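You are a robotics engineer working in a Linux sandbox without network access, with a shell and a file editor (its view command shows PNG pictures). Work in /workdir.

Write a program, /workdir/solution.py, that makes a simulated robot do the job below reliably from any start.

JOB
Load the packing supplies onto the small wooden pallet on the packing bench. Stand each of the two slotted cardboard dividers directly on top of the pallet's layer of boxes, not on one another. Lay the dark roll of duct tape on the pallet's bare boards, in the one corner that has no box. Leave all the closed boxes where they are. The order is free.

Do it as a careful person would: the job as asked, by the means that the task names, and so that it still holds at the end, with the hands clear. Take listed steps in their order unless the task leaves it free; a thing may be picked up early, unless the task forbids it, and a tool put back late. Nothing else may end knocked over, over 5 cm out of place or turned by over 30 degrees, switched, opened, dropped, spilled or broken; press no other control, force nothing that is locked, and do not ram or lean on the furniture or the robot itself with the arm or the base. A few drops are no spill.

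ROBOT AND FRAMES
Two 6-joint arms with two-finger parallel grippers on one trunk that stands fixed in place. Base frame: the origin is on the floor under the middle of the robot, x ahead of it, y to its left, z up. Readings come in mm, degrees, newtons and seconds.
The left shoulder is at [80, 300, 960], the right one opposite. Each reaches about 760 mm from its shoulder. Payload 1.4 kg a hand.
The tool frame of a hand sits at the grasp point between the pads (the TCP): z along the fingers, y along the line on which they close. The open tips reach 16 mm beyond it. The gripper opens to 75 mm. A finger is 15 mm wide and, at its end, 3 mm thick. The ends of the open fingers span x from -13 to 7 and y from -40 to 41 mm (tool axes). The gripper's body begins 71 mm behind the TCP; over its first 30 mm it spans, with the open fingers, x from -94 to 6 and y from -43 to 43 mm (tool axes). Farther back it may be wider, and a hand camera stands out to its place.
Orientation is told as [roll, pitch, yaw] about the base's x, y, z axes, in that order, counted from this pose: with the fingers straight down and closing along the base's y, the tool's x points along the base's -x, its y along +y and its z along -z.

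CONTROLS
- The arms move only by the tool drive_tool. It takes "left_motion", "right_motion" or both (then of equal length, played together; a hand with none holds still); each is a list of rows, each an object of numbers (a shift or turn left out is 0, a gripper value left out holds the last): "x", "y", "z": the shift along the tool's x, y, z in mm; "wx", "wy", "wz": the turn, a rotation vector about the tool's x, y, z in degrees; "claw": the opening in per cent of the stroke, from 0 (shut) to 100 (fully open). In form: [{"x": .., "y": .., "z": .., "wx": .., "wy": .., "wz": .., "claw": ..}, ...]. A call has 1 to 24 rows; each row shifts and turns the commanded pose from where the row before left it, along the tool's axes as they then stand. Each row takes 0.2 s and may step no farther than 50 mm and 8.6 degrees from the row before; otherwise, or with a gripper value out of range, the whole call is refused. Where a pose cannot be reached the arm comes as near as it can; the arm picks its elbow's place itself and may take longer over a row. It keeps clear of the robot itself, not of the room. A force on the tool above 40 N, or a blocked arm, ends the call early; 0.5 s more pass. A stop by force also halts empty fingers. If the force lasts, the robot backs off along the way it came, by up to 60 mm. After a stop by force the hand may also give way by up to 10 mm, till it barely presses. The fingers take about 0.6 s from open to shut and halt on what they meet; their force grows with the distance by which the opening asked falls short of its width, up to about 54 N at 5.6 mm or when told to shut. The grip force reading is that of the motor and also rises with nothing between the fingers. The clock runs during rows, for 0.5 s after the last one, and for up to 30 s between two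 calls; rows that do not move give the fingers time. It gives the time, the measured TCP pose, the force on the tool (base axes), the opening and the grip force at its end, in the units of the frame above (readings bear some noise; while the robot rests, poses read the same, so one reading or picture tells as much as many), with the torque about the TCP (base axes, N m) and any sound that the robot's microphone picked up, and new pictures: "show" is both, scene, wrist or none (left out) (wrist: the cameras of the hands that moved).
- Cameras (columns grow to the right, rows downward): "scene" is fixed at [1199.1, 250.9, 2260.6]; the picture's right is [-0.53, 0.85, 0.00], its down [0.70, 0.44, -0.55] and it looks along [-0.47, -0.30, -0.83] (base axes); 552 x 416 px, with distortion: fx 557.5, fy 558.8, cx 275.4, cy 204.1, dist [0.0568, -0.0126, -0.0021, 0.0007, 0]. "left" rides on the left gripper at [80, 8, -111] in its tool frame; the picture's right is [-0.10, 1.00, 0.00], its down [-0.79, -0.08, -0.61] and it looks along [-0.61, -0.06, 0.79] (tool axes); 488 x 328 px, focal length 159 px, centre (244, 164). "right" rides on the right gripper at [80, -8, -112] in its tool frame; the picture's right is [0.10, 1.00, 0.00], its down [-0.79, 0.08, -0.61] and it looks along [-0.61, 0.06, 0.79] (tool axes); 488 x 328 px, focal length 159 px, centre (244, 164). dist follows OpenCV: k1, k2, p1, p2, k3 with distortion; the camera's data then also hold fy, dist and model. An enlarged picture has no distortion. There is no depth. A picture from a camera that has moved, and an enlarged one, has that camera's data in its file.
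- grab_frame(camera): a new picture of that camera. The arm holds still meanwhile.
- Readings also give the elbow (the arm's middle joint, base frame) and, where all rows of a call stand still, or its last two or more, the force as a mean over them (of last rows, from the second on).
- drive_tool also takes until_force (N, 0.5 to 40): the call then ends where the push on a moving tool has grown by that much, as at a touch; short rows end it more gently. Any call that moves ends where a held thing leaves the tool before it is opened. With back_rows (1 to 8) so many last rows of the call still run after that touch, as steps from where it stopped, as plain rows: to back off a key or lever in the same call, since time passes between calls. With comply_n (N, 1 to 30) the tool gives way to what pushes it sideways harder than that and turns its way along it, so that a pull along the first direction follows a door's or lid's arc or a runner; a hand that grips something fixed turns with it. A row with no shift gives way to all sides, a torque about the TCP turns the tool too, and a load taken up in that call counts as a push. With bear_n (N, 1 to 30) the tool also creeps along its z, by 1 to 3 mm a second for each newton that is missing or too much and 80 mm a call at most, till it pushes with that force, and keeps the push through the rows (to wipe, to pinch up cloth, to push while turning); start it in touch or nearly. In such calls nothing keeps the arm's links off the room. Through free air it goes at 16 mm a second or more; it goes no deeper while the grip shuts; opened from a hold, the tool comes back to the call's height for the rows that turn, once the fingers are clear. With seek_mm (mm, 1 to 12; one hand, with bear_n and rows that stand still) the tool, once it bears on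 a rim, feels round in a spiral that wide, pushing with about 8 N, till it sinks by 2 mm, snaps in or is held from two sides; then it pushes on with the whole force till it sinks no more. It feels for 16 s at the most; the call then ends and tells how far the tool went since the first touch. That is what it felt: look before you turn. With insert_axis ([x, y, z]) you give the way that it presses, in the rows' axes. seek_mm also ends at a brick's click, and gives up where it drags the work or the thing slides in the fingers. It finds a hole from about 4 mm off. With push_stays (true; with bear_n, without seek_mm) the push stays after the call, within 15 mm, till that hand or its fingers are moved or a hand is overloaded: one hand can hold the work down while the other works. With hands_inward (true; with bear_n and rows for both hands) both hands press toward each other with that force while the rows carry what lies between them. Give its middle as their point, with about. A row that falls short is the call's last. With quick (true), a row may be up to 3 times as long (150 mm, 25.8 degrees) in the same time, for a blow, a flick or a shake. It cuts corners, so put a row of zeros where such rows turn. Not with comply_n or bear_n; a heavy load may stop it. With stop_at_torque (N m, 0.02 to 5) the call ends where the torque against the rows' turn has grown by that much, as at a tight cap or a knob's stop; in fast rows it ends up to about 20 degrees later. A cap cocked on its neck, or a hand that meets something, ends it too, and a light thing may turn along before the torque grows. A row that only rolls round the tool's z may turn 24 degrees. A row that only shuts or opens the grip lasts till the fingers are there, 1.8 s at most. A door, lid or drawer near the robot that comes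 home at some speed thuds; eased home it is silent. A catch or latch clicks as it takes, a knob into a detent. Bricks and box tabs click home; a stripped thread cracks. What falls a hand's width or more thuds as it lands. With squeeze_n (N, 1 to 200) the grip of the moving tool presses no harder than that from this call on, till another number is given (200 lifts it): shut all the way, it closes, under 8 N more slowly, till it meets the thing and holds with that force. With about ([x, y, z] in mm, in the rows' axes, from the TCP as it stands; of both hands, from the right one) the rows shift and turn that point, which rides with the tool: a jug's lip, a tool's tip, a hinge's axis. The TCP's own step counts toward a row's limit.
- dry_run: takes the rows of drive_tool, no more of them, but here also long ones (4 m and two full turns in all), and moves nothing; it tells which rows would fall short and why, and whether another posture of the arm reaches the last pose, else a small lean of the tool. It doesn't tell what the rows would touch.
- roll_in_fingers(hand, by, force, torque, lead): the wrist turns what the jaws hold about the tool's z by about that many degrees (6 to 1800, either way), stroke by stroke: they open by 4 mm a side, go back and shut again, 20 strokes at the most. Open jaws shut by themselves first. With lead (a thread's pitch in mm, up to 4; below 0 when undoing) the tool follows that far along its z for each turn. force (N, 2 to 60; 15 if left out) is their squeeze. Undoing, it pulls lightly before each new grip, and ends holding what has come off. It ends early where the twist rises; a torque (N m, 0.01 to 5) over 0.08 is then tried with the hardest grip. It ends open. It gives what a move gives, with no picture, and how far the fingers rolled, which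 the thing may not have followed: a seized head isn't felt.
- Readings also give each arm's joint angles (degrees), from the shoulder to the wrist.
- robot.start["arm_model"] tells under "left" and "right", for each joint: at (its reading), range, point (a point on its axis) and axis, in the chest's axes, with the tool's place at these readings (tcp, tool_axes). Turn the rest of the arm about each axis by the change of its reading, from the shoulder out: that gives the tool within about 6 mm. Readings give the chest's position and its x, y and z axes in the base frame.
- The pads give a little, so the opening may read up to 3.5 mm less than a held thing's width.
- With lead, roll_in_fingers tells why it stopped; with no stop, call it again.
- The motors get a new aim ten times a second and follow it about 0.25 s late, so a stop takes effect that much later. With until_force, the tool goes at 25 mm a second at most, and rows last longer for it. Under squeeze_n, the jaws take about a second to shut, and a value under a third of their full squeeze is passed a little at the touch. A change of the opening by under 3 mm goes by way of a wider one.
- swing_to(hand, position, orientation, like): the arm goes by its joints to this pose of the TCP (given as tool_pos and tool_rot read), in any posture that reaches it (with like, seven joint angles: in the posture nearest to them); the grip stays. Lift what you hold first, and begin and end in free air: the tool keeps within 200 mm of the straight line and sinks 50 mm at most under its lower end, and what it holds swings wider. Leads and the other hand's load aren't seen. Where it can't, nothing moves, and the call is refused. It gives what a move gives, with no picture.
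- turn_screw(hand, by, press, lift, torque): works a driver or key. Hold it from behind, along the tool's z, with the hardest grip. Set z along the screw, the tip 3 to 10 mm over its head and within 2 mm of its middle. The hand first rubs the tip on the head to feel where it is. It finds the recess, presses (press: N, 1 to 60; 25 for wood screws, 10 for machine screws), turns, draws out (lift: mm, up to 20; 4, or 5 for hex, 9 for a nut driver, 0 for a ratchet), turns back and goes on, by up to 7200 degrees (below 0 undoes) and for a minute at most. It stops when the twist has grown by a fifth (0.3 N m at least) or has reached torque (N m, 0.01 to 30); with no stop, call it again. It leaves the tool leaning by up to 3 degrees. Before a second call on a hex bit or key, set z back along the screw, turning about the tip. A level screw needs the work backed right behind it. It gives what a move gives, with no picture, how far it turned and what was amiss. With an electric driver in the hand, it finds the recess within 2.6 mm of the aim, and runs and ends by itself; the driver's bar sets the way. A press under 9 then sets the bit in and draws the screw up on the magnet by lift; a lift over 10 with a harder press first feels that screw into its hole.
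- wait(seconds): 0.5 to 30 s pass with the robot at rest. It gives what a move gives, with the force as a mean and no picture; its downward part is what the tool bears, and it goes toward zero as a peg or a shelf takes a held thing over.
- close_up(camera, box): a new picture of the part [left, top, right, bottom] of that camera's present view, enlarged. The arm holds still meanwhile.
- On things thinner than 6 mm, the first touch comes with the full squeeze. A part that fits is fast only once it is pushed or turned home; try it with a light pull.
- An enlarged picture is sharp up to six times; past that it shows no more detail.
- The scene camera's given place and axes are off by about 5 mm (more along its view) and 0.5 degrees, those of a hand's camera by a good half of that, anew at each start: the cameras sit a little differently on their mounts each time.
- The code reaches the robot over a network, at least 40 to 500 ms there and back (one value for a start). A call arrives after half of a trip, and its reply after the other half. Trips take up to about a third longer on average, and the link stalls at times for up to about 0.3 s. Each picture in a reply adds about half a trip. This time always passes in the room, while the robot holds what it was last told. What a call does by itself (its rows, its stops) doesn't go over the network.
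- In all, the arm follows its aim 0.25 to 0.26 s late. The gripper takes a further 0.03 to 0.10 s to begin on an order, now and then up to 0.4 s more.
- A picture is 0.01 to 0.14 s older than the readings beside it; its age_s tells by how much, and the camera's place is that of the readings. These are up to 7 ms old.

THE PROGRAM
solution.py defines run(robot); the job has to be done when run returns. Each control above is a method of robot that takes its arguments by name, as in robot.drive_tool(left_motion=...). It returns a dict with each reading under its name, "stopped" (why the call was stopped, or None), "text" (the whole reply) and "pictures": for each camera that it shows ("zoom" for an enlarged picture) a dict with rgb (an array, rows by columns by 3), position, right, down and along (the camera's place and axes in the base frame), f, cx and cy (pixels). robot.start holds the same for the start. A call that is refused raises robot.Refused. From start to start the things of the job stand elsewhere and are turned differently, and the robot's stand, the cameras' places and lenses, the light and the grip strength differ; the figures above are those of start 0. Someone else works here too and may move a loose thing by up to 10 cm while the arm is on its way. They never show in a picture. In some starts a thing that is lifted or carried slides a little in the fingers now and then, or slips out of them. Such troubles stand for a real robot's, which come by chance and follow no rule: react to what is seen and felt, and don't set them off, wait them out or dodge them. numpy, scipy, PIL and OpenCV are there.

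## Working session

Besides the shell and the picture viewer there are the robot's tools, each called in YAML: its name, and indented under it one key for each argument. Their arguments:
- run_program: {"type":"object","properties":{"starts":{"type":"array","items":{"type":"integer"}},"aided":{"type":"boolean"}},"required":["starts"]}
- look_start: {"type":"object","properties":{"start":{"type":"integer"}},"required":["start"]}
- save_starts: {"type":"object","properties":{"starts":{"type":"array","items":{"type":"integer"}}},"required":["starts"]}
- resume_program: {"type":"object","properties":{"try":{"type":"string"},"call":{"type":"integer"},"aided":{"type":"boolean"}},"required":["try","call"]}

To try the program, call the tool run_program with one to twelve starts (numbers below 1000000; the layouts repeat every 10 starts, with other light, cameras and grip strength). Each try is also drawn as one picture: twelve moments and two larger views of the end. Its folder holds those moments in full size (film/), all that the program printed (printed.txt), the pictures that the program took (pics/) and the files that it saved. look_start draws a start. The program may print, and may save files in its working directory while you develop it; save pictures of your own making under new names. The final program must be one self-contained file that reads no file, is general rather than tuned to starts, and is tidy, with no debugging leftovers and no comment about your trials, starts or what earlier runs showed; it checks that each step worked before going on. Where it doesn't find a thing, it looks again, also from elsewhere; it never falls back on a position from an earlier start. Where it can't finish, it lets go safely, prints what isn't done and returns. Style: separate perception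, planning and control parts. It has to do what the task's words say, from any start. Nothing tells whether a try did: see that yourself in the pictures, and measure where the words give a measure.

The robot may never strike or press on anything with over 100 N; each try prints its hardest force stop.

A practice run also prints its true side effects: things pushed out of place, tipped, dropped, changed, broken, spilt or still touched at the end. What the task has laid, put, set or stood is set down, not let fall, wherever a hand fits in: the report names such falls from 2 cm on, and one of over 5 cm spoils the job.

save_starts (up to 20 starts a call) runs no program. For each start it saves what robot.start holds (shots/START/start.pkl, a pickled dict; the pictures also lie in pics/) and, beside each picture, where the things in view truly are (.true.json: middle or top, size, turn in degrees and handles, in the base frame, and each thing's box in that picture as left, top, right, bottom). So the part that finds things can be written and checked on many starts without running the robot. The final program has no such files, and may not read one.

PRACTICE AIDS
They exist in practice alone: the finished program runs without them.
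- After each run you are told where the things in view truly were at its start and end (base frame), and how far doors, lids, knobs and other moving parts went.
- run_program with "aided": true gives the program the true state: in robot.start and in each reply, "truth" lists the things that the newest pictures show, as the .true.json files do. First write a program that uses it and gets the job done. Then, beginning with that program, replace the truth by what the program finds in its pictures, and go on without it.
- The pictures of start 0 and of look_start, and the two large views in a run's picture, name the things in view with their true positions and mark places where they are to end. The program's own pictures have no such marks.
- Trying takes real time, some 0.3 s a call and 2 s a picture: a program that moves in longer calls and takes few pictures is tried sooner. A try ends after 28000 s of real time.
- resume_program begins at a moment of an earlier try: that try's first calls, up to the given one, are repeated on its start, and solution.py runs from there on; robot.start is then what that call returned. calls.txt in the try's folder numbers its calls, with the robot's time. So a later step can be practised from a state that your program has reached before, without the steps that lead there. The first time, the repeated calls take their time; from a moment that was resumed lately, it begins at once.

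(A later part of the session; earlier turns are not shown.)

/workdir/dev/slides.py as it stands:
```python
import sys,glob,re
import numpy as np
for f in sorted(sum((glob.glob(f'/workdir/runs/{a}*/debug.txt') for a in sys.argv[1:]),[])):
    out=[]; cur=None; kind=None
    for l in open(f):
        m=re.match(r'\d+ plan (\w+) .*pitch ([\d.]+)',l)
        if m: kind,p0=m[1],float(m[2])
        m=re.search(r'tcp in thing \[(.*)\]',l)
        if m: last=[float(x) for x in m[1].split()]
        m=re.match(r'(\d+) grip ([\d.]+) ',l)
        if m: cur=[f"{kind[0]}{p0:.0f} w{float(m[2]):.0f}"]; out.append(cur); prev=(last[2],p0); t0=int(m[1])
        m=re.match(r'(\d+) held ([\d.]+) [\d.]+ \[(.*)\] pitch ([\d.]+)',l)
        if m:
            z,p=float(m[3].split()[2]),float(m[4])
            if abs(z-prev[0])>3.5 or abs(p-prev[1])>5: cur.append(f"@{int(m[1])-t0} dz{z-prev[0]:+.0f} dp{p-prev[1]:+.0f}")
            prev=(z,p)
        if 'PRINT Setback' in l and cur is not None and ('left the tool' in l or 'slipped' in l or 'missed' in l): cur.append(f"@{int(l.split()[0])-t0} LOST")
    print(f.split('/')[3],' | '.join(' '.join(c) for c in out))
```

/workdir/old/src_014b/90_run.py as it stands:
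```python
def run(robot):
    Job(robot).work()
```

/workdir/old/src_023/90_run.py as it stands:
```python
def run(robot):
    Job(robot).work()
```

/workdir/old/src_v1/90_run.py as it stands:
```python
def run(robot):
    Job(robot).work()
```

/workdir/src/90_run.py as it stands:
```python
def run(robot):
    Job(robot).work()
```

run_program:
  starts: [100,101,102,103,104,105,106,107,108,109]
  aided: false

```text
start 100: the program ran to its end; ended at 340 s after 230 calls; force stops 0; side effects: none; picture: runs/026_start100/film.png
truly, at the start (base frame, mm): small cardboard divider middle [520.0, 180.0, 1085.0], turned -90.0 degrees; pallet stack top [610.0, -300.0, 1070.0], turned -90.0 degrees; small cardboard divider middle [520.0, 179.0, 935.0], turned -90.0 degrees; duct tape middle [730.0, 151.0, 994.0], turned -3.0 degrees; free pallet corner top [475.0, -100.0, 960.0], turned -90.0 degrees; cardboard box middle [476.0, -498.0, 1015.0], turned -90.0 degrees; cardboard box middle [476.0, -300.0, 1015.0], turned -90.0 degrees; cardboard box middle [610.0, -498.0, 1015.0], turned -90.0 degrees; cardboard box middle [610.0, -300.0, 1015.0], turned -91.0 degrees; small wooden pallet middle [610.0, -300.0, 910.0], turned -90.0 degrees
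truly, at the end (base frame, mm): small cardboard divider middle [613.0, -440.0, 1145.0], turned -92.0 degrees; small cardboard divider middle [671.0, -191.0, 1145.0], turned -76.0 degrees; duct tape middle [477.0, -98.0, 984.0], turned -38.0 degrees; free pallet corner top [475.0, -100.0, 960.0], turned -90.0 degrees; cardboard box middle [476.0, -498.0, 1015.0], turned -90.0 degrees; cardboard box middle [476.0, -300.0, 1015.0], turned -90.0 degrees; cardboard box middle [610.0, -498.0, 1015.0], turned -90.0 degrees
Setback: the divider is not where it was.
Done: both dividers stand on the boxes and the tape lies in the free corner.

start 101: the program ran to its end; ended at 327 s after 217 calls; force stops 0; side effects: none; picture: runs/026_start101/film.png
truly, at the start (base frame, mm): small cardboard divider middle [520.0, 230.0, 1085.0], turned -90.0 degrees; pallet stack top [610.0, -250.0, 1070.0], turned -90.0 degrees; small cardboard divider middle [520.0, 229.0, 935.0], turned -90.0 degrees; duct tape middle [729.0, 265.0, 994.0], turned -75.0 degrees; free pallet corner top [475.0, -50.0, 960.0], turned -90.0 degrees; cardboard box middle [476.0, -448.0, 1015.0], turned -90.0 degrees; cardboard box middle [476.0, -250.0, 1015.0], turned -90.0 degrees; cardboard box middle [610.0, -448.0, 1015.0], turned -90.0 degrees; cardboard box middle [610.0, -250.0, 1015.0], turned -91.0 degrees; small wooden pallet middle [610.0, -250.0, 910.0], turned -90.0 degrees; cardboard box middle [730.0, 230.0, 915.0], turned -90.0 degrees
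truly, at the end (base frame, mm): small cardboard divider middle [610.0, -391.0, 1145.0], turned -91.0 degrees; pallet stack top [610.0, -250.0, 1070.0], turned -90.0 degrees; small cardboard divider middle [674.0, -139.0, 1145.0], turned -75.0 degrees; duct tape middle [477.0, -49.0, 984.0], turned -115.0 degrees; free pallet corner top [475.0, -50.0, 960.0], turned -90.0 degrees; cardboard box middle [476.0, -448.0, 1015.0], turned -90.0 degrees; cardboard box middle [476.0, -250.0, 1015.0], turned -90.0 degrees; cardboard box middle [610.0, -448.0, 1015.0], turned -90.0 degrees
truly, parts that move: right case flap turns from 0 (shut) to 165 (open) degrees: 125 at the start, 125 to 125 on the way, 125 at the end
Done: both dividers stand on the boxes and the tape lies in the free corner.

start 102: the program ran to its end; ended at 350 s after 237 calls; force stops 0; side effects: none; picture: runs/026_start102/film.png
truly, at the start (base frame, mm): small cardboard divider middle [520.0, 230.0, 1085.0], turned -90.0 degrees; pallet stack top [610.0, -250.0, 1070.0], turned -90.0 degrees; small cardboard divider middle [520.0, 229.0, 935.0], turned -90.0 degrees; duct tape middle [743.0, 231.0, 994.0], turned 18.0 degrees; free pallet corner top [475.0, -50.0, 960.0], turned -90.0 degrees; cardboard box middle [476.0, -448.0, 1015.0], turned -90.0 degrees; cardboard box middle [476.0, -250.0, 1015.0], turned -90.0 degrees; cardboard box middle [610.0, -448.0, 1015.0], turned -90.0 degrees; cardboard box middle [610.0, -250.0, 1015.0], turned -91.0 degrees; small wooden pallet middle [610.0, -250.0, 910.0], turned -90.0 degrees; cardboard box middle [730.0, 230.0, 915.0], turned -90.0 degrees
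truly, at the end (base frame, mm): small cardboard divider middle [617.0, -387.0, 1145.0], turned -90.0 degrees; small cardboard divider middle [671.0, -139.0, 1145.0], turned -75.0 degrees; duct tape middle [479.0, -47.0, 984.0], turned -18.0 degrees; free pallet corner top [475.0, -50.0, 960.0], turned -90.0 degrees; cardboard box middle [476.0, -448.0, 1015.0], turned -90.0 degrees; cardboard box middle [476.0, -250.0, 1015.0], turned -90.0 degrees; cardboard box middle [610.0, -448.0, 1015.0], turned -90.0 degrees
truly, parts that move: right case flap turns from 0 (shut) to 165 (open) degrees: 125 at the start, 125 to 125 on the way, 125 at the end
Setback: the divider is not where it was.
Done: both dividers stand on the boxes and the tape lies in the free corner.

start 103: the program ran to its end; ended at 380 s after 219 calls; force stops 0; side effects: none; picture: runs/026_start103/film.png
truly, at the start (base frame, mm): small cardboard divider middle [520.0, 230.0, 1085.0], turned -90.0 degrees; pallet stack top [610.0, -250.0, 1070.0], turned -90.0 degrees; small cardboard divider middle [520.0, 229.0, 935.0], turned -90.0 degrees; duct tape middle [732.0, 255.0, 994.0], turned -14.0 degrees; free pallet corner top [475.0, -50.0, 960.0], turned -90.0 degrees; cardboard box middle [476.0, -448.0, 1015.0], turned -90.0 degrees; cardboard box middle [476.0, -250.0, 1015.0], turned -90.0 degrees; cardboard box middle [610.0, -448.0, 1015.0], turned -90.0 degrees; cardboard box middle [610.0, -250.0, 1015.0], turned -91.0 degrees; small wooden pallet middle [610.0, -250.0, 910.0], turned -90.0 degrees; cardboard box middle [730.0, 230.0, 915.0], turned -90.0 degrees
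truly, at the end (base frame, mm): small cardboard divider middle [611.0, -389.0, 1145.0], turned -90.0 degrees; small cardboard divider middle [676.0, -139.0, 1145.0], turned -76.0 degrees; duct tape middle [477.0, -49.0, 984.0], turned -46.0 degrees; free pallet corner top [475.0, -50.0, 960.0], turned -90.0 degrees; cardboard box middle [476.0, -448.0, 1015.0], turned -90.0 degrees; cardboard box middle [476.0, -250.0, 1015.0], turned -90.0 degrees; cardboard box middle [610.0, -448.0, 1015.0], turned -90.0 degrees
truly, parts that move: right case flap turns from 0 (shut) to 165 (open) degrees: 125 at the start, 125 to 125 on the way, 125 at the end
Done: both dividers stand on the boxes and the tape lies in the free corner.

start 104: the program ran to its end; ended at 362 s after 289 calls; force stops 0; side effects: none; picture: runs/026_start104/film.png
truly, at the start (base frame, mm): small cardboard divider middle [470.0, 180.0, 1085.0], turned -90.0 degrees; pallet stack top [560.0, -300.0, 1070.0], turned -90.0 degrees; small cardboard divider middle [470.0, 179.0, 935.0], turned -90.0 degrees; duct tape middle [684.0, 214.0, 994.0], turned 73.0 degrees; free pallet corner top [425.0, -100.0, 960.0], turned -90.0 degrees; cardboard box middle [426.0, -498.0, 1015.0], turned -90.0 degrees; cardboard box middle [426.0, -300.0, 1015.0], turned -90.0 degrees; cardboard box middle [560.0, -498.0, 1015.0], turned -90.0 degrees; cardboard box middle [560.0, -300.0, 1015.0], turned -91.0 degrees; small wooden pallet middle [560.0, -300.0, 910.0], turned -90.0 degrees; cardboard box middle [680.0, 180.0, 915.0], turned -90.0 degrees
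truly, at the end (base frame, mm): small cardboard divider middle [559.0, -438.0, 1145.0], turned -92.0 degrees; small cardboard divider middle [626.0, -189.0, 1145.0], turned -75.0 degrees; duct tape middle [427.0, -97.0, 984.0], turned 9.0 degrees; cardboard box middle [426.0, -498.0, 1015.0], turned -90.0 degrees; cardboard box middle [426.0, -300.0, 1015.0], turned -90.0 degrees; cardboard box middle [560.0, -498.0, 1015.0], turned -90.0 degrees; cardboard box middle [560.0, -300.0, 1015.0], turned -91.0 degrees
truly, parts that move: right case flap turns from 0 (shut) to 165 (open) degrees: 125 at the start, 125 to 125 on the way, 125 at the end
Setback: the divider is not where it was.
Setback: the left hand was stopped: stopped in row 10 (left hand): the held thing left the tool; the commanded pose is now the measured one.
Done: both dividers stand on the boxes and the tape lies in the free corner.

start 105: the program ran to its end; ended at 445 s after 314 calls; force stops 0; side effects: none; picture: runs/026_start105/film.png
truly, at the start (base frame, mm): small cardboard divider middle [570.0, 180.0, 1085.0], turned -90.0 degrees; pallet stack top [660.0, -300.0, 1070.0], turned -90.0 degrees; small cardboard divider middle [570.0, 179.0, 935.0], turned -90.0 degrees; duct tape middle [776.0, 200.0, 994.0], turned -90.0 degrees; free pallet corner top [525.0, -100.0, 960.0], turned -90.0 degrees; cardboard box middle [526.0, -300.0, 1015.0], turned -90.0 degrees; cardboard box middle [526.0, -498.0, 1015.0], turned -90.0 degrees; small wooden pallet middle [660.0, -300.0, 910.0], turned -90.0 degrees; cardboard box middle [660.0, -300.0, 1015.0], turned -91.0 degrees; cardboard box middle [780.0, 180.0, 915.0], turned -90.0 degrees; cardboard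 box middle [660.0, -498.0, 1015.0], turned -90.0 degrees; cardboard box middle [660.0, -102.0, 1015.0], turned -90.0 degrees
truly, at the end (base frame, mm): small cardboard divider middle [662.0, -436.0, 1145.0], turned -90.0 degrees; pallet stack top [660.0, -300.0, 1070.0], turned -90.0 degrees; small cardboard divider middle [723.0, -177.0, 1145.0], turned -74.0 degrees; duct tape middle [529.0, -101.0, 984.0], turned -136.0 degrees; free pallet corner top [525.0, -100.0, 960.0], turned -90.0 degrees; cardboard box middle [526.0, -498.0, 1015.0], turned -90.0 degrees; cardboard box middle [526.0, -300.0, 1015.0], turned -90.0 degrees
truly, parts that move: right case flap turns from 0 (shut) to 165 (open) degrees: 125 at the start, 125 to 125 on the way, 125 at the end
Done: both dividers stand on the boxes and the tape lies in the free corner.

start 106: the program ran to its end; ended at 380 s after 234 calls; force stops 0; side effects: none; picture: runs/026_start106/film.png
truly, at the start (base frame, mm): small cardboard divider middle [520.0, 230.0, 1085.0], turned -90.0 degrees; pallet stack top [610.0, -250.0, 1070.0], turned -90.0 degrees; small cardboard divider middle [520.0, 229.0, 935.0], turned -90.0 degrees; duct tape middle [722.0, 276.0, 994.0], turned -94.0 degrees; free pallet corner top [475.0, -50.0, 960.0], turned -90.0 degrees; cardboard box middle [476.0, -448.0, 1015.0], turned -90.0 degrees; cardboard box middle [476.0, -250.0, 1015.0], turned -90.0 degrees; cardboard box middle [610.0, -448.0, 1015.0], turned -90.0 degrees; cardboard box middle [610.0, -250.0, 1015.0], turned -91.0 degrees; small wooden pallet middle [610.0, -250.0, 910.0], turned -90.0 degrees; cardboard box middle [730.0, 230.0, 915.0], turned -90.0 degrees
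truly, at the end (base frame, mm): small cardboard divider middle [609.0, -389.0, 1145.0], turned -92.0 degrees; pallet stack top [610.0, -250.0, 1070.0], turned -90.0 degrees; small cardboard divider middle [655.0, -89.0, 1145.0], turned -105.0 degrees; duct tape middle [478.0, -49.0, 984.0], turned -128.0 degrees; free pallet corner top [475.0, -50.0, 960.0], turned -90.0 degrees; cardboard box middle [476.0, -448.0, 1015.0], turned -90.0 degrees; cardboard box middle [476.0, -250.0, 1015.0], turned -90.0 degrees; cardboard box middle [610.0, -448.0, 1015.0], turned -90.0 degrees
truly, parts that move: right case flap turns from 0 (shut) to 165 (open) degrees: 125 at the start, 125 to 125 on the way, 125 at the end
Setback: the divider is not where it was.
Done: both dividers stand on the boxes and the tape lies in the free corner.

start 107: the program ran to its end; ended at 395 s after 221 calls; force stops 0; side effects: none; picture: runs/026_start107/film.png
truly, at the start (base frame, mm): small cardboard divider middle [520.0, 230.0, 1085.0], turned -90.0 degrees; pallet stack top [610.0, -250.0, 1070.0], turned -90.0 degrees; small cardboard divider middle [520.0, 229.0, 935.0], turned -90.0 degrees; duct tape middle [716.0, 182.0, 994.0], turned -91.0 degrees; free pallet corner top [475.0, -50.0, 960.0], turned -90.0 degrees; cardboard box middle [476.0, -448.0, 1015.0], turned -90.0 degrees; cardboard box middle [476.0, -250.0, 1015.0], turned -90.0 degrees; cardboard box middle [610.0, -448.0, 1015.0], turned -90.0 degrees; cardboard box middle [610.0, -250.0, 1015.0], turned -91.0 degrees; small wooden pallet middle [610.0, -250.0, 910.0], turned -90.0 degrees; cardboard box middle [730.0, 230.0, 915.0], turned -90.0 degrees
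truly, at the end (base frame, mm): small cardboard divider middle [614.0, -390.0, 1145.0], turned -89.0 degrees; small cardboard divider middle [674.0, -137.0, 1145.0], turned -75.0 degrees; duct tape middle [478.0, -47.0, 984.0], turned -123.0 degrees; free pallet corner top [475.0, -50.0, 960.0], turned -90.0 degrees; cardboard box middle [476.0, -448.0, 1015.0], turned -90.0 degrees; cardboard box middle [476.0, -250.0, 1015.0], turned -90.0 degrees; cardboard box middle [610.0, -448.0, 1015.0], turned -90.0 degrees
truly, parts that move: right case flap turns from 0 (shut) to 165 (open) degrees: 125 at the start, 125 to 125 on the way, 125 at the end
Done: both dividers stand on the boxes and the tape lies in the free corner.

start 108: the program ran to its end; ended at 322 s after 221 calls; force stops 0; side effects: none; picture: runs/026_start108/film.png
truly, at the start (base frame, mm): small cardboard divider middle [470.0, 180.0, 1085.0], turned -90.0 degrees; pallet stack top [560.0, -300.0, 1070.0], turned -90.0 degrees; small cardboard divider middle [470.0, 179.0, 935.0], turned -90.0 degrees; duct tape middle [682.0, 201.0, 994.0], turned -6.0 degrees; free pallet corner top [425.0, -100.0, 960.0], turned -90.0 degrees; cardboard box middle [426.0, -498.0, 1015.0], turned -90.0 degrees; cardboard box middle [426.0, -300.0, 1015.0], turned -90.0 degrees; cardboard box middle [560.0, -498.0, 1015.0], turned -90.0 degrees; cardboard box middle [560.0, -300.0, 1015.0], turned -91.0 degrees; small wooden pallet middle [560.0, -300.0, 910.0], turned -90.0 degrees; cardboard box middle [680.0, 180.0, 915.0], turned -90.0 degrees
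truly, at the end (base frame, mm): small cardboard divider middle [565.0, -435.0, 1145.0], turned -90.0 degrees; small cardboard divider middle [624.0, -181.0, 1145.0], turned -77.0 degrees; duct tape middle [426.0, -99.0, 984.0], turned -54.0 degrees; free pallet corner top [425.0, -100.0, 960.0], turned -90.0 degrees; cardboard box middle [426.0, -498.0, 1015.0], turned -90.0 degrees; cardboard box middle [426.0, -300.0, 1015.0], turned -90.0 degrees; cardboard box middle [560.0, -498.0, 1015.0], turned -90.0 degrees; cardboard box middle [560.0, -300.0, 1015.0], turned -91.0 degrees
truly, parts that move: right case flap turns from 0 (shut) to 165 (open) degrees: 125 at the start, 125 to 125 on the way, 125 at the end
Done: both dividers stand on the boxes and the tape lies in the free corner.

start 109: the program ran to its end; ended at 302 s after 235 calls; force stops 0; side effects: none; picture: runs/026_start109/film.png
truly, at the start (base frame, mm): small cardboard divider middle [520.0, 230.0, 1085.0], turned -90.0 degrees; pallet stack top [610.0, -250.0, 1070.0], turned -90.0 degrees; small cardboard divider middle [520.0, 229.0, 935.0], turned -90.0 degrees; duct tape middle [727.0, 205.0, 994.0], turned 93.0 degrees; free pallet corner top [475.0, -50.0, 960.0], turned -90.0 degrees; cardboard box middle [476.0, -448.0, 1015.0], turned -90.0 degrees; cardboard box middle [476.0, -250.0, 1015.0], turned -90.0 degrees; cardboard box middle [610.0, -448.0, 1015.0], turned -90.0 degrees; cardboard box middle [610.0, -250.0, 1015.0], turned -91.0 degrees; small wooden pallet middle [610.0, -250.0, 910.0], turned -90.0 degrees; cardboard box middle [730.0, 230.0, 915.0], turned -90.0 degrees
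truly, at the end (base frame, mm): small cardboard divider middle [615.0, -390.0, 1145.0], turned -90.0 degrees; small cardboard divider middle [658.0, -98.0, 1145.0], turned -93.0 degrees; duct tape middle [476.0, -48.0, 984.0], turned 65.0 degrees; free pallet corner top [475.0, -50.0, 960.0], turned -90.0 degrees; cardboard box middle [476.0, -448.0, 1015.0], turned -90.0 degrees; cardboard box middle [476.0, -250.0, 1015.0], turned -90.0 degrees; cardboard box middle [610.0, -448.0, 1015.0], turned -90.0 degrees
Done: both dividers stand on the boxes and the tape lies in the free corner.
```

```bash
cd /workdir && python3 dev/slides.py 026 | cut -c1-200; grep "plan\|survey\|PRINT\|^[0-9]* grip [0-9]\|held" runs/026_start104/debug.txt | tail -18 | cut -c1-190; grep -l "thud" runs/026_*/moves.txt; grep -h "^[0-9]* down" runs/026_*/debug.txt | awk '{printf "%s ", $0; if (NR%6==0) print ""}' | cut -c1-200
cat > dev/ends.py <<'E'
import sys,glob,cv2,numpy as np
ims=[]
for f in sorted(glob.glob(f'/workdir/runs/{sys.argv[1]}*/film.png')):
    im=cv2.imread(f)[400:600,960:1280].copy(); im=cv2.resize(im[:,25:295],None,fx=1.25,fy=1.25,interpolation=cv2.INTER_CUBIC)
    cv2.putText(im,f.split('/')[3][9:],(4,240),0,0.7,(0,255,255),2); ims.append(im)
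while len(ims)%4: ims.append(np.zeros_like(ims[0]))
cv2.imwrite('/workdir/dev/ends.png',np.vstack([np.hstack(ims[k:k+4]) for k in range(0,len(ims),4)]))
E
python3 dev/ends.py 026
```

```text
026_start100 d85 w1 | d80 w1 | t68 w22
026_start101 d95 w1 | d80 w1 | t62 w23
026_start102 d95 w1 | d85 w1 | t70 w23
026_start103 d95 w1 @19 dz+4 dp+3 | d80 w1 @30 dz+7 dp+6 | t62 w24 @6 dz+7 dp-4
026_start104 d80 w1 | d80 w1 | t54 w18 @7 LOST | t46 w21
026_start105 d95 w1 | d90 w1 | t72 w0 | t70 w0 | t76 w21
026_start106 d95 w1 | d95 w1 | t64 w22
026_start107 d95 w1 | d80 w1 | t64 w22
026_start108 d80 w1 | d75 w1 | t56 w23
026_start109 d95 w1 | d80 w1 | t62 w22
214 held 0.80 0.57 [-28.4 -42.2 120. ] pitch 81.00 swing 0
218 held 0.80 0.30 [-28.7 -42.4 120.2] pitch 80.85 swing 0
239 survey divider True [ 551.3 -437.2 1067.5] -2; divider True [ 618.1 -187.3 1068.1] 15; tape True [675.7 215.8 966.9] 0;
239 plan tape [675.7 215.8 966.9] left [-13.3 -43.8  45.1] pitch 54.00 [415.6 -92.6 958.3] -34.97
248 plan tape [676.3 216.7 967.2] left [-13.3 -43.8  45.1] pitch 54.00 [415.6 -92.6 958.3] -34.97
268 grip 18.40 55.60
271 held 18.40 1.79 [-20.  -45.5  48.7] pitch 54.26 swing 0
275 PRINT Setback: the left hand was stopped: stopped in row 10 (left hand): the held thing left the tool; the commanded pose is now the measured one.
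285 survey divider True [ 551.4 -437.2 1067.5] -2; divider True [ 618.  -187.4 1067.9] 15; tape True [627.3 154.3 966.6] 0;
285 plan tape [627.3 154.3 966.6] left [-20.  -41.8  46.1] pitch 46.00 [415.6 -92.6 958.3] -29.97
300 plan tape [627.8 153.6 966.2] left [-20.  -41.9  46.1] pitch 46.00 [415.6 -92.6 958.3] -29.97
321 grip 20.60 56.40
325 held 20.40 0.12 [-25.4 -43.1  49.3] pitch 44.85 swing 0
332 held 20.40 0.78 [-25.  -43.   49.5] pitch 44.94 swing 0
336 held 20.40 0.28 [-25.1 -43.4  49.1] pitch 45.04 swing 0
341 held 20.40 0.36 [-25.4 -43.4  49.5] pitch 45.15 swing 0
361 survey divider True [ 551.4 -437.2 1067.5] -2; divider True [ 617.9 -187.4 1067.8] 15; tape True [419.5 -95.5 958.2] -35;
361 PRINT Done: both dividers stand on the boxes and the tape lies in the free corner.
116 down [ 0.1 -3.1 -0.4] 244 down [-2.2 -2.5 -1.9] 325 down [ 3.7 -4.2  1.8] 129 down [-1.8 -1.8 -2.9] 227 down [3.5 1.5 2. ] 311 down [ 4. -4.  2.] 
130 down [ 2.   0.2 -3.4] 252 down [ 0.8 -0.1  0.8] 335 down [ 5.2 -3.1  1.6] 145 down [-2.1 -0.3 -3. ] 263 down [3.1 1.4 0.4] 363 down [ 3.9 -4.5 -1.1] 
110 down [-0.1 -2.   5.6] 229 down [3.5 1.2 0.7] 349 down [ 3.3 -3.2  1.1] 127 down [2.3 0.  1.7] 214 down [4.8 2.  2.2] 428 down [ 4.6 -4.9  1.5] 
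140 down [-2.8 -0.8 -2.5] 267 down [ 4.6 -1.9  3. ] 362 down [ 4.8 -4.7  2.6] 147 down [ 3.3 -3.2  3. ] 273 down [ 2.4  4.1 -0.6] 376 down [ 4.8 -3.1  2.4] 
132 down [1.3 1.2 2.4] 217 down [ 3.1 -0.2 -0.6] 305 down [ 2.8 -6.   2.2] 116 down [ 3.4 -3.6 -0.9] 207 down [ 5.8  1.  -0.7] 288 down [ 2.9 -1.8  1.9] 
```

View /workdir/dev/ends.png

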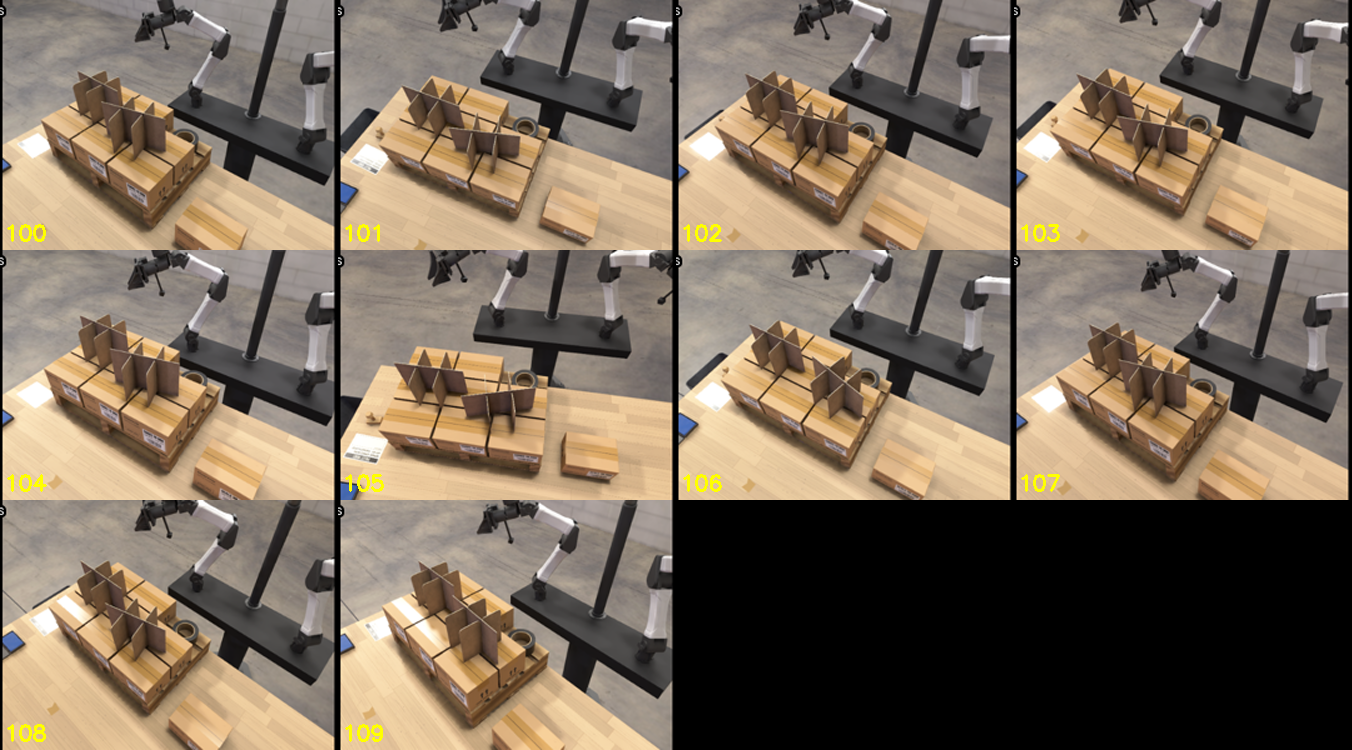

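```bash
cd /workdir && cat dev/final.sh && sh dev/final.sh && wc -l solution.py && python3 -m pyflakes solution.py 2>&1 | head; sed -n 1,420p solution.py
```

```text
cd /workdir
(cat src/[0-7]*.py | grep -v '^ *debug[a-z_]*('; printf '\n\n'; cat src/90_run.py; echo) | python3 -c "import sys; sys.stdout.write(sys.stdin.read().rstrip('\n')+'\n')" > solution.py
python3 -m py_compile solution.py
grep -n "debug\|open(" solution.py; awk 'length>120{print FILENAME": "FNR": "length}' solution.py; wc -l solution.py
1659 solution.py
1659 solution.py
python3.13: No module named pyflakes
"""Load a small pallet: two dividers onto its layer of boxes, a roll of tape into its free corner.

The file has four parts: perception (where things and hands are), planning (grips, places and
paths), control (moving one hand) and the job itself. Lengths are in mm, angles in degrees.
"""
import heapq
from contextlib import contextmanager
from dataclasses import dataclass
from itertools import permutations, product

import cv2
import numpy as np
from scipy.spatial.transform import Rotation

# Sizes of the things
BOX = np.array([128.0, 190.0, 110.0])
BOX_PITCH = np.array([134.0, 198.0])
PALLET = np.array([400.0, 600.0, 100.0])
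DIVIDER = np.array([164.0, 246.0, 150.0])
CROSS_PANEL_Y, PANEL_THICKNESS = 41.0, 2.0
TAPE_RADIUS, CORE_RADIUS, HOLE_RADIUS, TAPE_HEIGHT = 57.5, 41.0, 38.0, 48.0

X, Y, Z = np.eye(3)
FINGERS_DOWN = np.diag([-1.0, 1.0, -1.0])


# ======================================================================================
# Geometry
# ======================================================================================

def unit(v):
    return v / np.maximum(np.linalg.norm(v, axis=-1, keepdims=True), 1e-9)


def turn(vector):
    """Matrix of a rotation vector, or of each of many."""
    return Rotation.from_rotvec(vector, degrees=True).as_matrix()


def turn_vector(matrix):
    return Rotation.from_matrix(matrix).as_rotvec(degrees=True)


def wrap(angle, period=360.0):
    return (angle + period / 2) % period - period / 2


def bearing(v):
    return np.degrees(np.arctan2(v[..., 1], v[..., 0]))


@dataclass
class Pose:
    """A frame: its origin p and its axes as the columns of R."""
    p: np.ndarray
    R: np.ndarray

    @staticmethod
    def upright(p, yaw=0.0):
        return Pose(np.array(p, float), turn(yaw * Z))

    def __call__(self, points):
        return np.asarray(points, float) @ self.R.T + self.p

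    def __matmul__(self, other):
        return Pose(self(other.p), self.R @ other.R)

    def local(self, points):
        return (np.asarray(points, float) - self.p) @ self.R

    def inverse(self):
        return Pose(-self.p @ self.R, self.R.T)

    def shifted(self, shift):
        return Pose(self.p + shift, self.R)

    def turned(self, vector, about):
        spin = turn(vector)
        return Pose(about + spin @ (self.p - about), spin @ self.R)

    def distance_to(self, other):
        return np.linalg.norm(other.p - self.p)

    def angle_to(self, other):
        return np.linalg.norm(turn_vector(self.R.T @ other.R))

    def twist_to(self, other, pivot):
        """The turn about a pivot and the shift that take this frame to another."""
        return np.concatenate([turn_vector(other.R @ self.R.T), other(self.local(pivot)) - pivot])

    @property
    def yaw(self):
        return bearing(self.R[:, 0])

    @property
    def tilt(self):
        return np.degrees(np.arccos(np.clip(self.R[2, 2], -1, 1)))


ORIGIN = Pose.upright([0, 0, 0])


def swung(held, angle):
    """A thing's pose in the tool frame after it has swung down about the line on which the fingers close."""
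    return held.turned(angle * Y, ORIGIN.p)


@dataclass
class Block:
    """A cuboid about the origin of its pose."""
    pose: Pose
    half: np.ndarray

    def distance(self, points):
        beyond = np.abs(self.pose.local(points)) - self.half
        return np.linalg.norm(np.maximum(beyond, 0), axis=-1) + np.minimum(beyond.max(-1), 0)

    def hides(self, points, eye, skip=3.0):
        """Which points it hides from the eye; the first `skip` mm from a point don't count."""
        start = self.pose.local(points)
        way = self.pose.local(eye) - start
        length = np.linalg.norm(way, axis=-1)
        way = np.where(np.abs(way) < 1e-6, 1e-6, way) / length[:, None]
        a, b = (-self.half - start) / way, (self.half - start) / way
        enter, leave = np.minimum(a, b).max(-1), np.maximum(a, b).min(-1)
        return np.maximum(enter, skip) < np.minimum(leave, length)


def block(frame, low, high):
    """The cuboid between two corners that are given in a frame."""
    low, high = np.array(low, float), np.array(high, float)
    return Block(Pose(frame((low + high) / 2), frame.R), np.abs(high - low) / 2)


@dataclass
class Balls:
    """A body made of spheres."""
    centres: np.ndarray
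    radii: np.ndarray

    def distance(self, points):
        return (np.linalg.norm(points[..., None, :] - self.centres, axis=-1) - self.radii).min(-1)

    def hides(self, points, eye):
        way = unit(eye - points)
        offset = self.centres - points[:, None]
        along = np.clip(np.einsum("pbk,pk->pb", offset, way), 0, np.linalg.norm(eye - points, axis=1)[:, None])
        return (np.linalg.norm(offset - along[..., None] * way[:, None], axis=-1) < self.radii).any(1)


# ======================================================================================
# Perception: fitting outlines to pictures
# ======================================================================================

STEP, LIGHT, DARK = range(3)  # an edge shows as a step in colour, a light line or a dark line
WAYS = 12                     # directions of edges that are told apart


class View:
    """A picture and the camera that took it."""

    def __init__(self, picture, correction=ORIGIN):
        axes = np.column_stack([picture["right"], picture["down"], picture["along"]])
        self.pose = correction @ Pose(np.array(picture["position"], float), Rotation.from_matrix(axes).as_matrix())
        self.focal = np.array([picture["f"], picture.get("fy", picture["f"])], float)
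        self.centre = np.array([picture["cx"], picture["cy"]], float)
        self.dist = np.array(picture.get("dist", np.zeros(5)), float)
        self.size = np.array(picture["rgb"].shape[1::-1])
        self.rgb = picture["rgb"]
        logs = np.log(cv2.GaussianBlur(self.rgb.astype(np.float32), (0, 0), 0.6) + 15)
        red, green, blue = logs.transpose(2, 0, 1)
        self.image = np.dstack([(red + green + blue) / 3, 1.2 * (red - green), 0.9 * (green - blue)])

    def depth(self, points):
        return self.pose.local(points)[..., 2]

    def project(self, points):
        local = self.pose.local(points)
        x, y = np.moveaxis(local[..., :2] / np.maximum(local[..., 2:], 1.0), -1, 0)
        k1, k2, p1, p2, k3 = self.dist
        r = np.minimum(x * x + y * y, 1.0)
        gain = 1 + r * (k1 + r * (k2 + r * k3))
        bent = [x * gain + 2 * p1 * x * y + p2 * (r + 2 * x * x), y * gain + p1 * (r + 2 * y * y) + 2 * p2 * x * y]
        return np.stack(bent, -1) * self.focal + self.centre - 0.5

    def shows(self, points, border=2):
        pixels = self.project(points)
        return (self.depth(points) > 15) & ((pixels > border) & (pixels < self.size - 1 - border)).all(-1)

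    def sample(self, pixels):
        """The picture's brightness and two colour values at these pixels."""
        flat = pixels.reshape(pixels.shape[0], -1, 2).astype(np.float32)
        values = cv2.remap(self.image, flat, None, cv2.INTER_LINEAR, borderMode=cv2.BORDER_REPLICATE)
        return values.reshape(*pixels.shape[:-1], 3)

    def unexplained(self, points, things):
        """Which points are in view and don't show on the outline of one of these things."""
        mask = np.ones(self.size[::-1], np.uint8)
        for thing in things:
            ends = thing.shape.seen_from(thing.pose.local(self.pose.p))[:, :6].reshape(-1, 2, 3)
            ends = thing.pose(ends)[self.shows(thing.pose(ends), -30).all(1)]
            cv2.polylines(mask, list(np.rint(self.project(ends)).astype(np.int32)), False, 0, 4)
        return cv2.remap(mask, self.project(points).astype(np.float32), None, cv2.INTER_NEAREST) * self.shows(points)

    def window(self, points, margin):
        """The box [left, top, right, bottom] round these points, for a close-up."""
        pixels = self.project(points)
        low, high = np.clip(pixels.min(0) - margin, 0, self.size), np.clip(pixels.max(0) + margin, 0, self.size)
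        span = self.size * np.clip(((high - low) / self.size).max(), 1 / 5.5, 1.0)
        corner = np.clip((low + high - span) / 2, 0, self.size - span)
        return [int(v) for v in (*corner, *(corner + span))]


def pieces(start, end, kind, weight=1.0, length=20.0):
    """An edge cut into short pieces: rows of start, end, kind and weight (how surely it shows)."""
    start, end = np.array(start, float), np.array(end, float)
    stops = np.linspace(start, end, max(1, round(np.linalg.norm(end - start) / length)) + 1)
    return np.column_stack([stops[:-1], stops[1:], np.tile([kind, weight], (len(stops) - 1, 1))])


def circle(radius, height, kind, count=28):
    angles = np.linspace(0, 2 * np.pi, count + 1)
    radius *= 1 + (np.pi / count) ** 2 / 3
    stops = np.column_stack([radius * np.cos(angles), radius * np.sin(angles), np.full(count + 1, height)])
    return np.column_stack([stops[:-1], stops[1:], np.tile([kind, 1.0], (count, 1))])


def middles(edges):
    return (edges[:, :3] + edges[:, 3:6]) / 2


def unhidden(edges, solids, eye, frame=ORIGIN):
    points, hidden = frame(middles(edges)), np.zeros(len(edges), bool)
    for solid in solids:
        hidden |= solid.hides(points, eye)
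    return edges[~hidden]


class DividerShape:
    """A long panel along y through two cross panels; the origin is in the middle of its foot."""
    name = "divider"
    line_width = PANEL_THICKNESS + 1
    height = DIVIDER[2]
    symmetry = 180
    swings = (17, 34, 51)  # how far it may swing down in a pinch

    def __init__(self):
        self.panels = [(Pose.upright([0, 0, 0], 90), DIVIDER[1] / 2, 0.0)]  # frame, half length, rounding on top
        self.panels += [(Pose.upright([0, side * CROSS_PANEL_Y, 0]), DIVIDER[0] / 2, 14.0) for side in (-1, 1)]
        self.top = np.vstack([self._rim(panel, 0, self.height, LIGHT) for panel in self.panels])
        self.foot = np.vstack([frame(np.linspace(-half, half, 9)[:, None] * X) for frame, half, _ in self.panels])
        self.points = np.vstack([self.foot + share * self.height * Z for share in (0, 0.5, 1)])

    @staticmethod
    def _rim(panel, face, height, kind, weight=1.0):
        frame, half, rounded = panel
        inner, outer = (8.0, half - 0.7 * rounded) if rounded else (0.0, half)
        return np.vstack([pieces(frame([side * inner, face, height]), frame([side * outer, face, height]), kind, weight)
                          for side in (-1, 1)])

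    def solids(self, pose):
        return [block(pose @ frame, [-half, -1, 0], [half, 1, self.height]) for frame, half, _ in self.panels]

    def seen_from(self, eye):
        edges = []
        for panel in self.panels:
            frame, half, rounded = panel
            along, across, up = frame.local(eye)
            near = np.copysign(PANEL_THICKNESS / 2, across)
            for height, lead, weight in ((self.height, up - self.height, 1.0), (0.0, -up, 0.4)):
                cut_shows = lead > 0.2 * np.linalg.norm(eye)
                edges.append(self._rim(panel, 0 if cut_shows else near, height, LIGHT if cut_shows else STEP, weight))
            for end in (-half, half):
                face, weight = (near, 1.0) if along / end < 1 else (-near, 0.7)
                edges.append(pieces(frame([end, face, 4]), frame([end, face, self.height - 4 - rounded]), STEP, weight))
            if rounded:
                crease = [np.copysign(PANEL_THICKNESS / 2, along), near]
                edges.append(pieces(frame([*crease, 8]), frame([*crease, self.height - 8]), STEP, 0.3))
        return unhidden(np.vstack(edges), [Block(s.pose, s.half - 0.9) for s in self.solids(ORIGIN)], eye)


class TapeShape:
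    """A dark ring with a light core; the origin is in the middle of its lower face."""
    name = "tape"
    line_width = CORE_RADIUS - HOLE_RADIUS
    height = TAPE_HEIGHT
    symmetry = 0
    swings = ()

    def __init__(self):
        core = (CORE_RADIUS + HOLE_RADIUS) / 2
        self.top, self.bottom = (np.vstack([circle(TAPE_RADIUS, z, STEP), circle(core, z, LIGHT)])
                                 for z in (self.height, 0))
        self.points = np.vstack([circle(TAPE_RADIUS, z, STEP, 16)[:, :3] for z in (0, self.height)])

    def solids(self, pose):
        return [block(pose @ Pose.upright([0, 0, 0], yaw), [-TAPE_RADIUS, -24, 0], [TAPE_RADIUS, 24, self.height])
                for yaw in (0, 45, 90, 135)]

    def seen_from(self, eye):
        seen = []
        for face, lead in ((self.top, eye[2] - self.height), (self.bottom, -eye[2])):
            facing = (face[:, 6] == STEP) & (unit(middles(face)[:, :2]) @ eye[:2] > TAPE_RADIUS)
            seen.append(face if lead > 0.12 * np.linalg.norm(eye) else face[facing])
        reach = np.linalg.norm(eye[:2])
        if reach > 1.5 * TAPE_RADIUS:
            for side in (-1, 1):
                foot = turn((bearing(eye) + side * np.degrees(np.arccos(TAPE_RADIUS / reach))) * Z) @ X * TAPE_RADIUS
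                seen.append(pieces(foot + 2 * Z, foot + (self.height - 2) * Z, STEP, length=9.0))
        return np.vstack(seen)


class LayerShape:
    """Three by three boxes, less one corner; the origin is in the middle of their top."""
    line_width = 6.0
    height = 0.0
    symmetry = 180

    def __init__(self, free=None):
        self.free = free
        cells = [(i, j) for i in (-1, 0, 1) for j in (-1, 0, 1) if (i, j) != free]
        edges = []
        for cell in cells:
            for axis, side in ((0, -1), (0, 1), (1, -1), (1, 1)):
                out, along = np.eye(3)[axis] * side, np.eye(3)[1 - axis] * (BOX[1 - axis] / 2 - 4)
                middle = np.array([*(cell * BOX_PITCH), 0])
                if tuple(cell + out[:2]) not in cells:
                    middle += out * (BOX[axis] / 2 - 0.5)
                    edges.append(pieces(middle - along, middle + along, STEP, length=30.0))
                elif side > 0:
                    middle += out * BOX_PITCH[axis] / 2
                    edges.append(pieces(middle - along, middle + along, DARK, length=30.0))
        self.top = np.vstack(edges)
        self.points = middles(self.top)

    def seen_from(self, eye):
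        return self.top


def edge_responses(sample, flank):
    """How plainly a step, a light line and a dark line show; sample(d) gives the colours d across the edge."""
    middle, before, after = sample(0)[..., 0], sample(-flank)[..., 0], sample(flank)[..., 0]
    step = np.sqrt(np.square(sample(1.0) - sample(-1.0)).sum(-1))
    lines = middle - np.maximum(before, after), np.minimum(before, after) - middle
    return [step, *(1.5 * np.maximum(line, 0) for line in lines)]


def edge_maps(image, flank):
    """For each kind and direction of edge, how surely each pixel of an image shows one (0 to 1)."""
    def slid(source, way):
        return cv2.warpAffine(source, np.column_stack([np.eye(2), way]), source.shape[1::-1],
                              borderMode=cv2.BORDER_REPLICATE)

    maps = np.zeros((3, WAYS, *image.shape[:2]), np.float32)
    for way in range(WAYS):
        along, across = turn(way * 180 / WAYS * Z)[:2, :2].T
        smooth = (slid(image, -2.5 * along) + image + slid(image, 2.5 * along)) / 3
        maps[:, way] = edge_responses(lambda d: slid(smooth, d * across), flank)
    return maps ** 2 / (maps ** 2 + 0.12 ** 2)


def widened(strength, blur):
    """How near each pixel is to an edge, beyond what its surroundings give by chance."""
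    width = 2 * int(blur) + 1
    near = cv2.GaussianBlur(cv2.dilate(strength, np.ones((width, width))), (0, 0), blur / 2)
    return near - 0.7 * cv2.blur(near, (4 * width + 13,) * 2)


def way_of(directions):
    return np.rint(bearing(directions) * WAYS / 180).astype(int) % WAYS


def freedom(shift, lift, yaw, tilt):
    """Twists (turn, shift) whose sizes say how far a guess may be off in each way."""
    sizes = np.array([tilt, tilt, yaw, shift, shift, lift], float)
    return np.diag(sizes)[sizes > 0]


class Outline:
    """The pieces of a shape's edges that one picture would show if the shape had a certain pose."""

    def __init__(self, shape, pose, view, solids, border=2):
        edges = unhidden(shape.seen_from(pose.local(view.pose.p)), solids, view.pose.p, pose)
        start, end = view.project(pose(edges[:, :3])), view.project(pose(edges[:, 3:6]))
        keep = view.shows(pose(middles(edges)), border) & (np.linalg.norm(end - start, axis=1) > 1.5)
        self.view, self.start, self.end = view, start[keep], end[keep]
        self.points, self.kind, self.weight = pose(middles(edges[keep])), edges[keep, 6].astype(int), edges[keep, 7]
        self.normal = unit(self.end - self.start) @ [[0, 1], [-1, 0]]
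        self.flank = 1.3 + 0.6 * shape.line_width * view.focal[0] / view.depth(self.points)

    def moved(self, twists, pivot):
        """The pieces' pixels after each of many twists about a pivot."""
        turned = (self.points - pivot) @ np.swapaxes(turn(twists[:, :3]), 1, 2)
        return self.view.project(turned + pivot + twists[:, None, 3:])

    def slope(self, twists, pivot):
        """By how many pixels each twist moves each piece across itself."""
        shifts = self.moved(twists / 100, pivot) - self.view.project(self.points)
        return 100 * np.einsum("tpk,pk->pt", shifts, self.normal)

    def overlap(self, maps, twists, pivot, blur):
        """For each twist, the weight of the pieces that it lays near fitting edges."""
        columns, rows = np.moveaxis(np.rint(self.moved(twists, pivot)).astype(int) + 1, -1, 0)
        columns, rows = np.clip(columns, 0, self.view.size[0] + 1), np.clip(rows, 0, self.view.size[1] + 1)
        ways, total = way_of(self.end - self.start), 0.0
        for kind, way in set(zip(self.kind, ways)):
            group = (self.kind == kind) & (ways == way)
            total += np.pad(widened(maps[kind, way], blur), 1)[rows[:, group], columns[:, group]] @ self.weight[group]
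        return total

    def crossings(self, reach=12):
        """The strength and the exact offset of the edges that lie beside each piece, pixel by pixel."""
        offsets = np.arange(-reach - 1, reach + 2)
        line = self.start[:, None] + np.linspace(0.05, 0.95, 7)[:, None] * (self.end - self.start)[:, None]

        def sample(shift):
            across = (offsets + np.reshape(shift, (-1, 1)))[..., None] * self.normal[:, None]
            return self.view.sample(line[:, None] + across[:, :, None]).mean(2)

        response = np.choose(self.kind[:, None], edge_responses(sample, self.flank))
```

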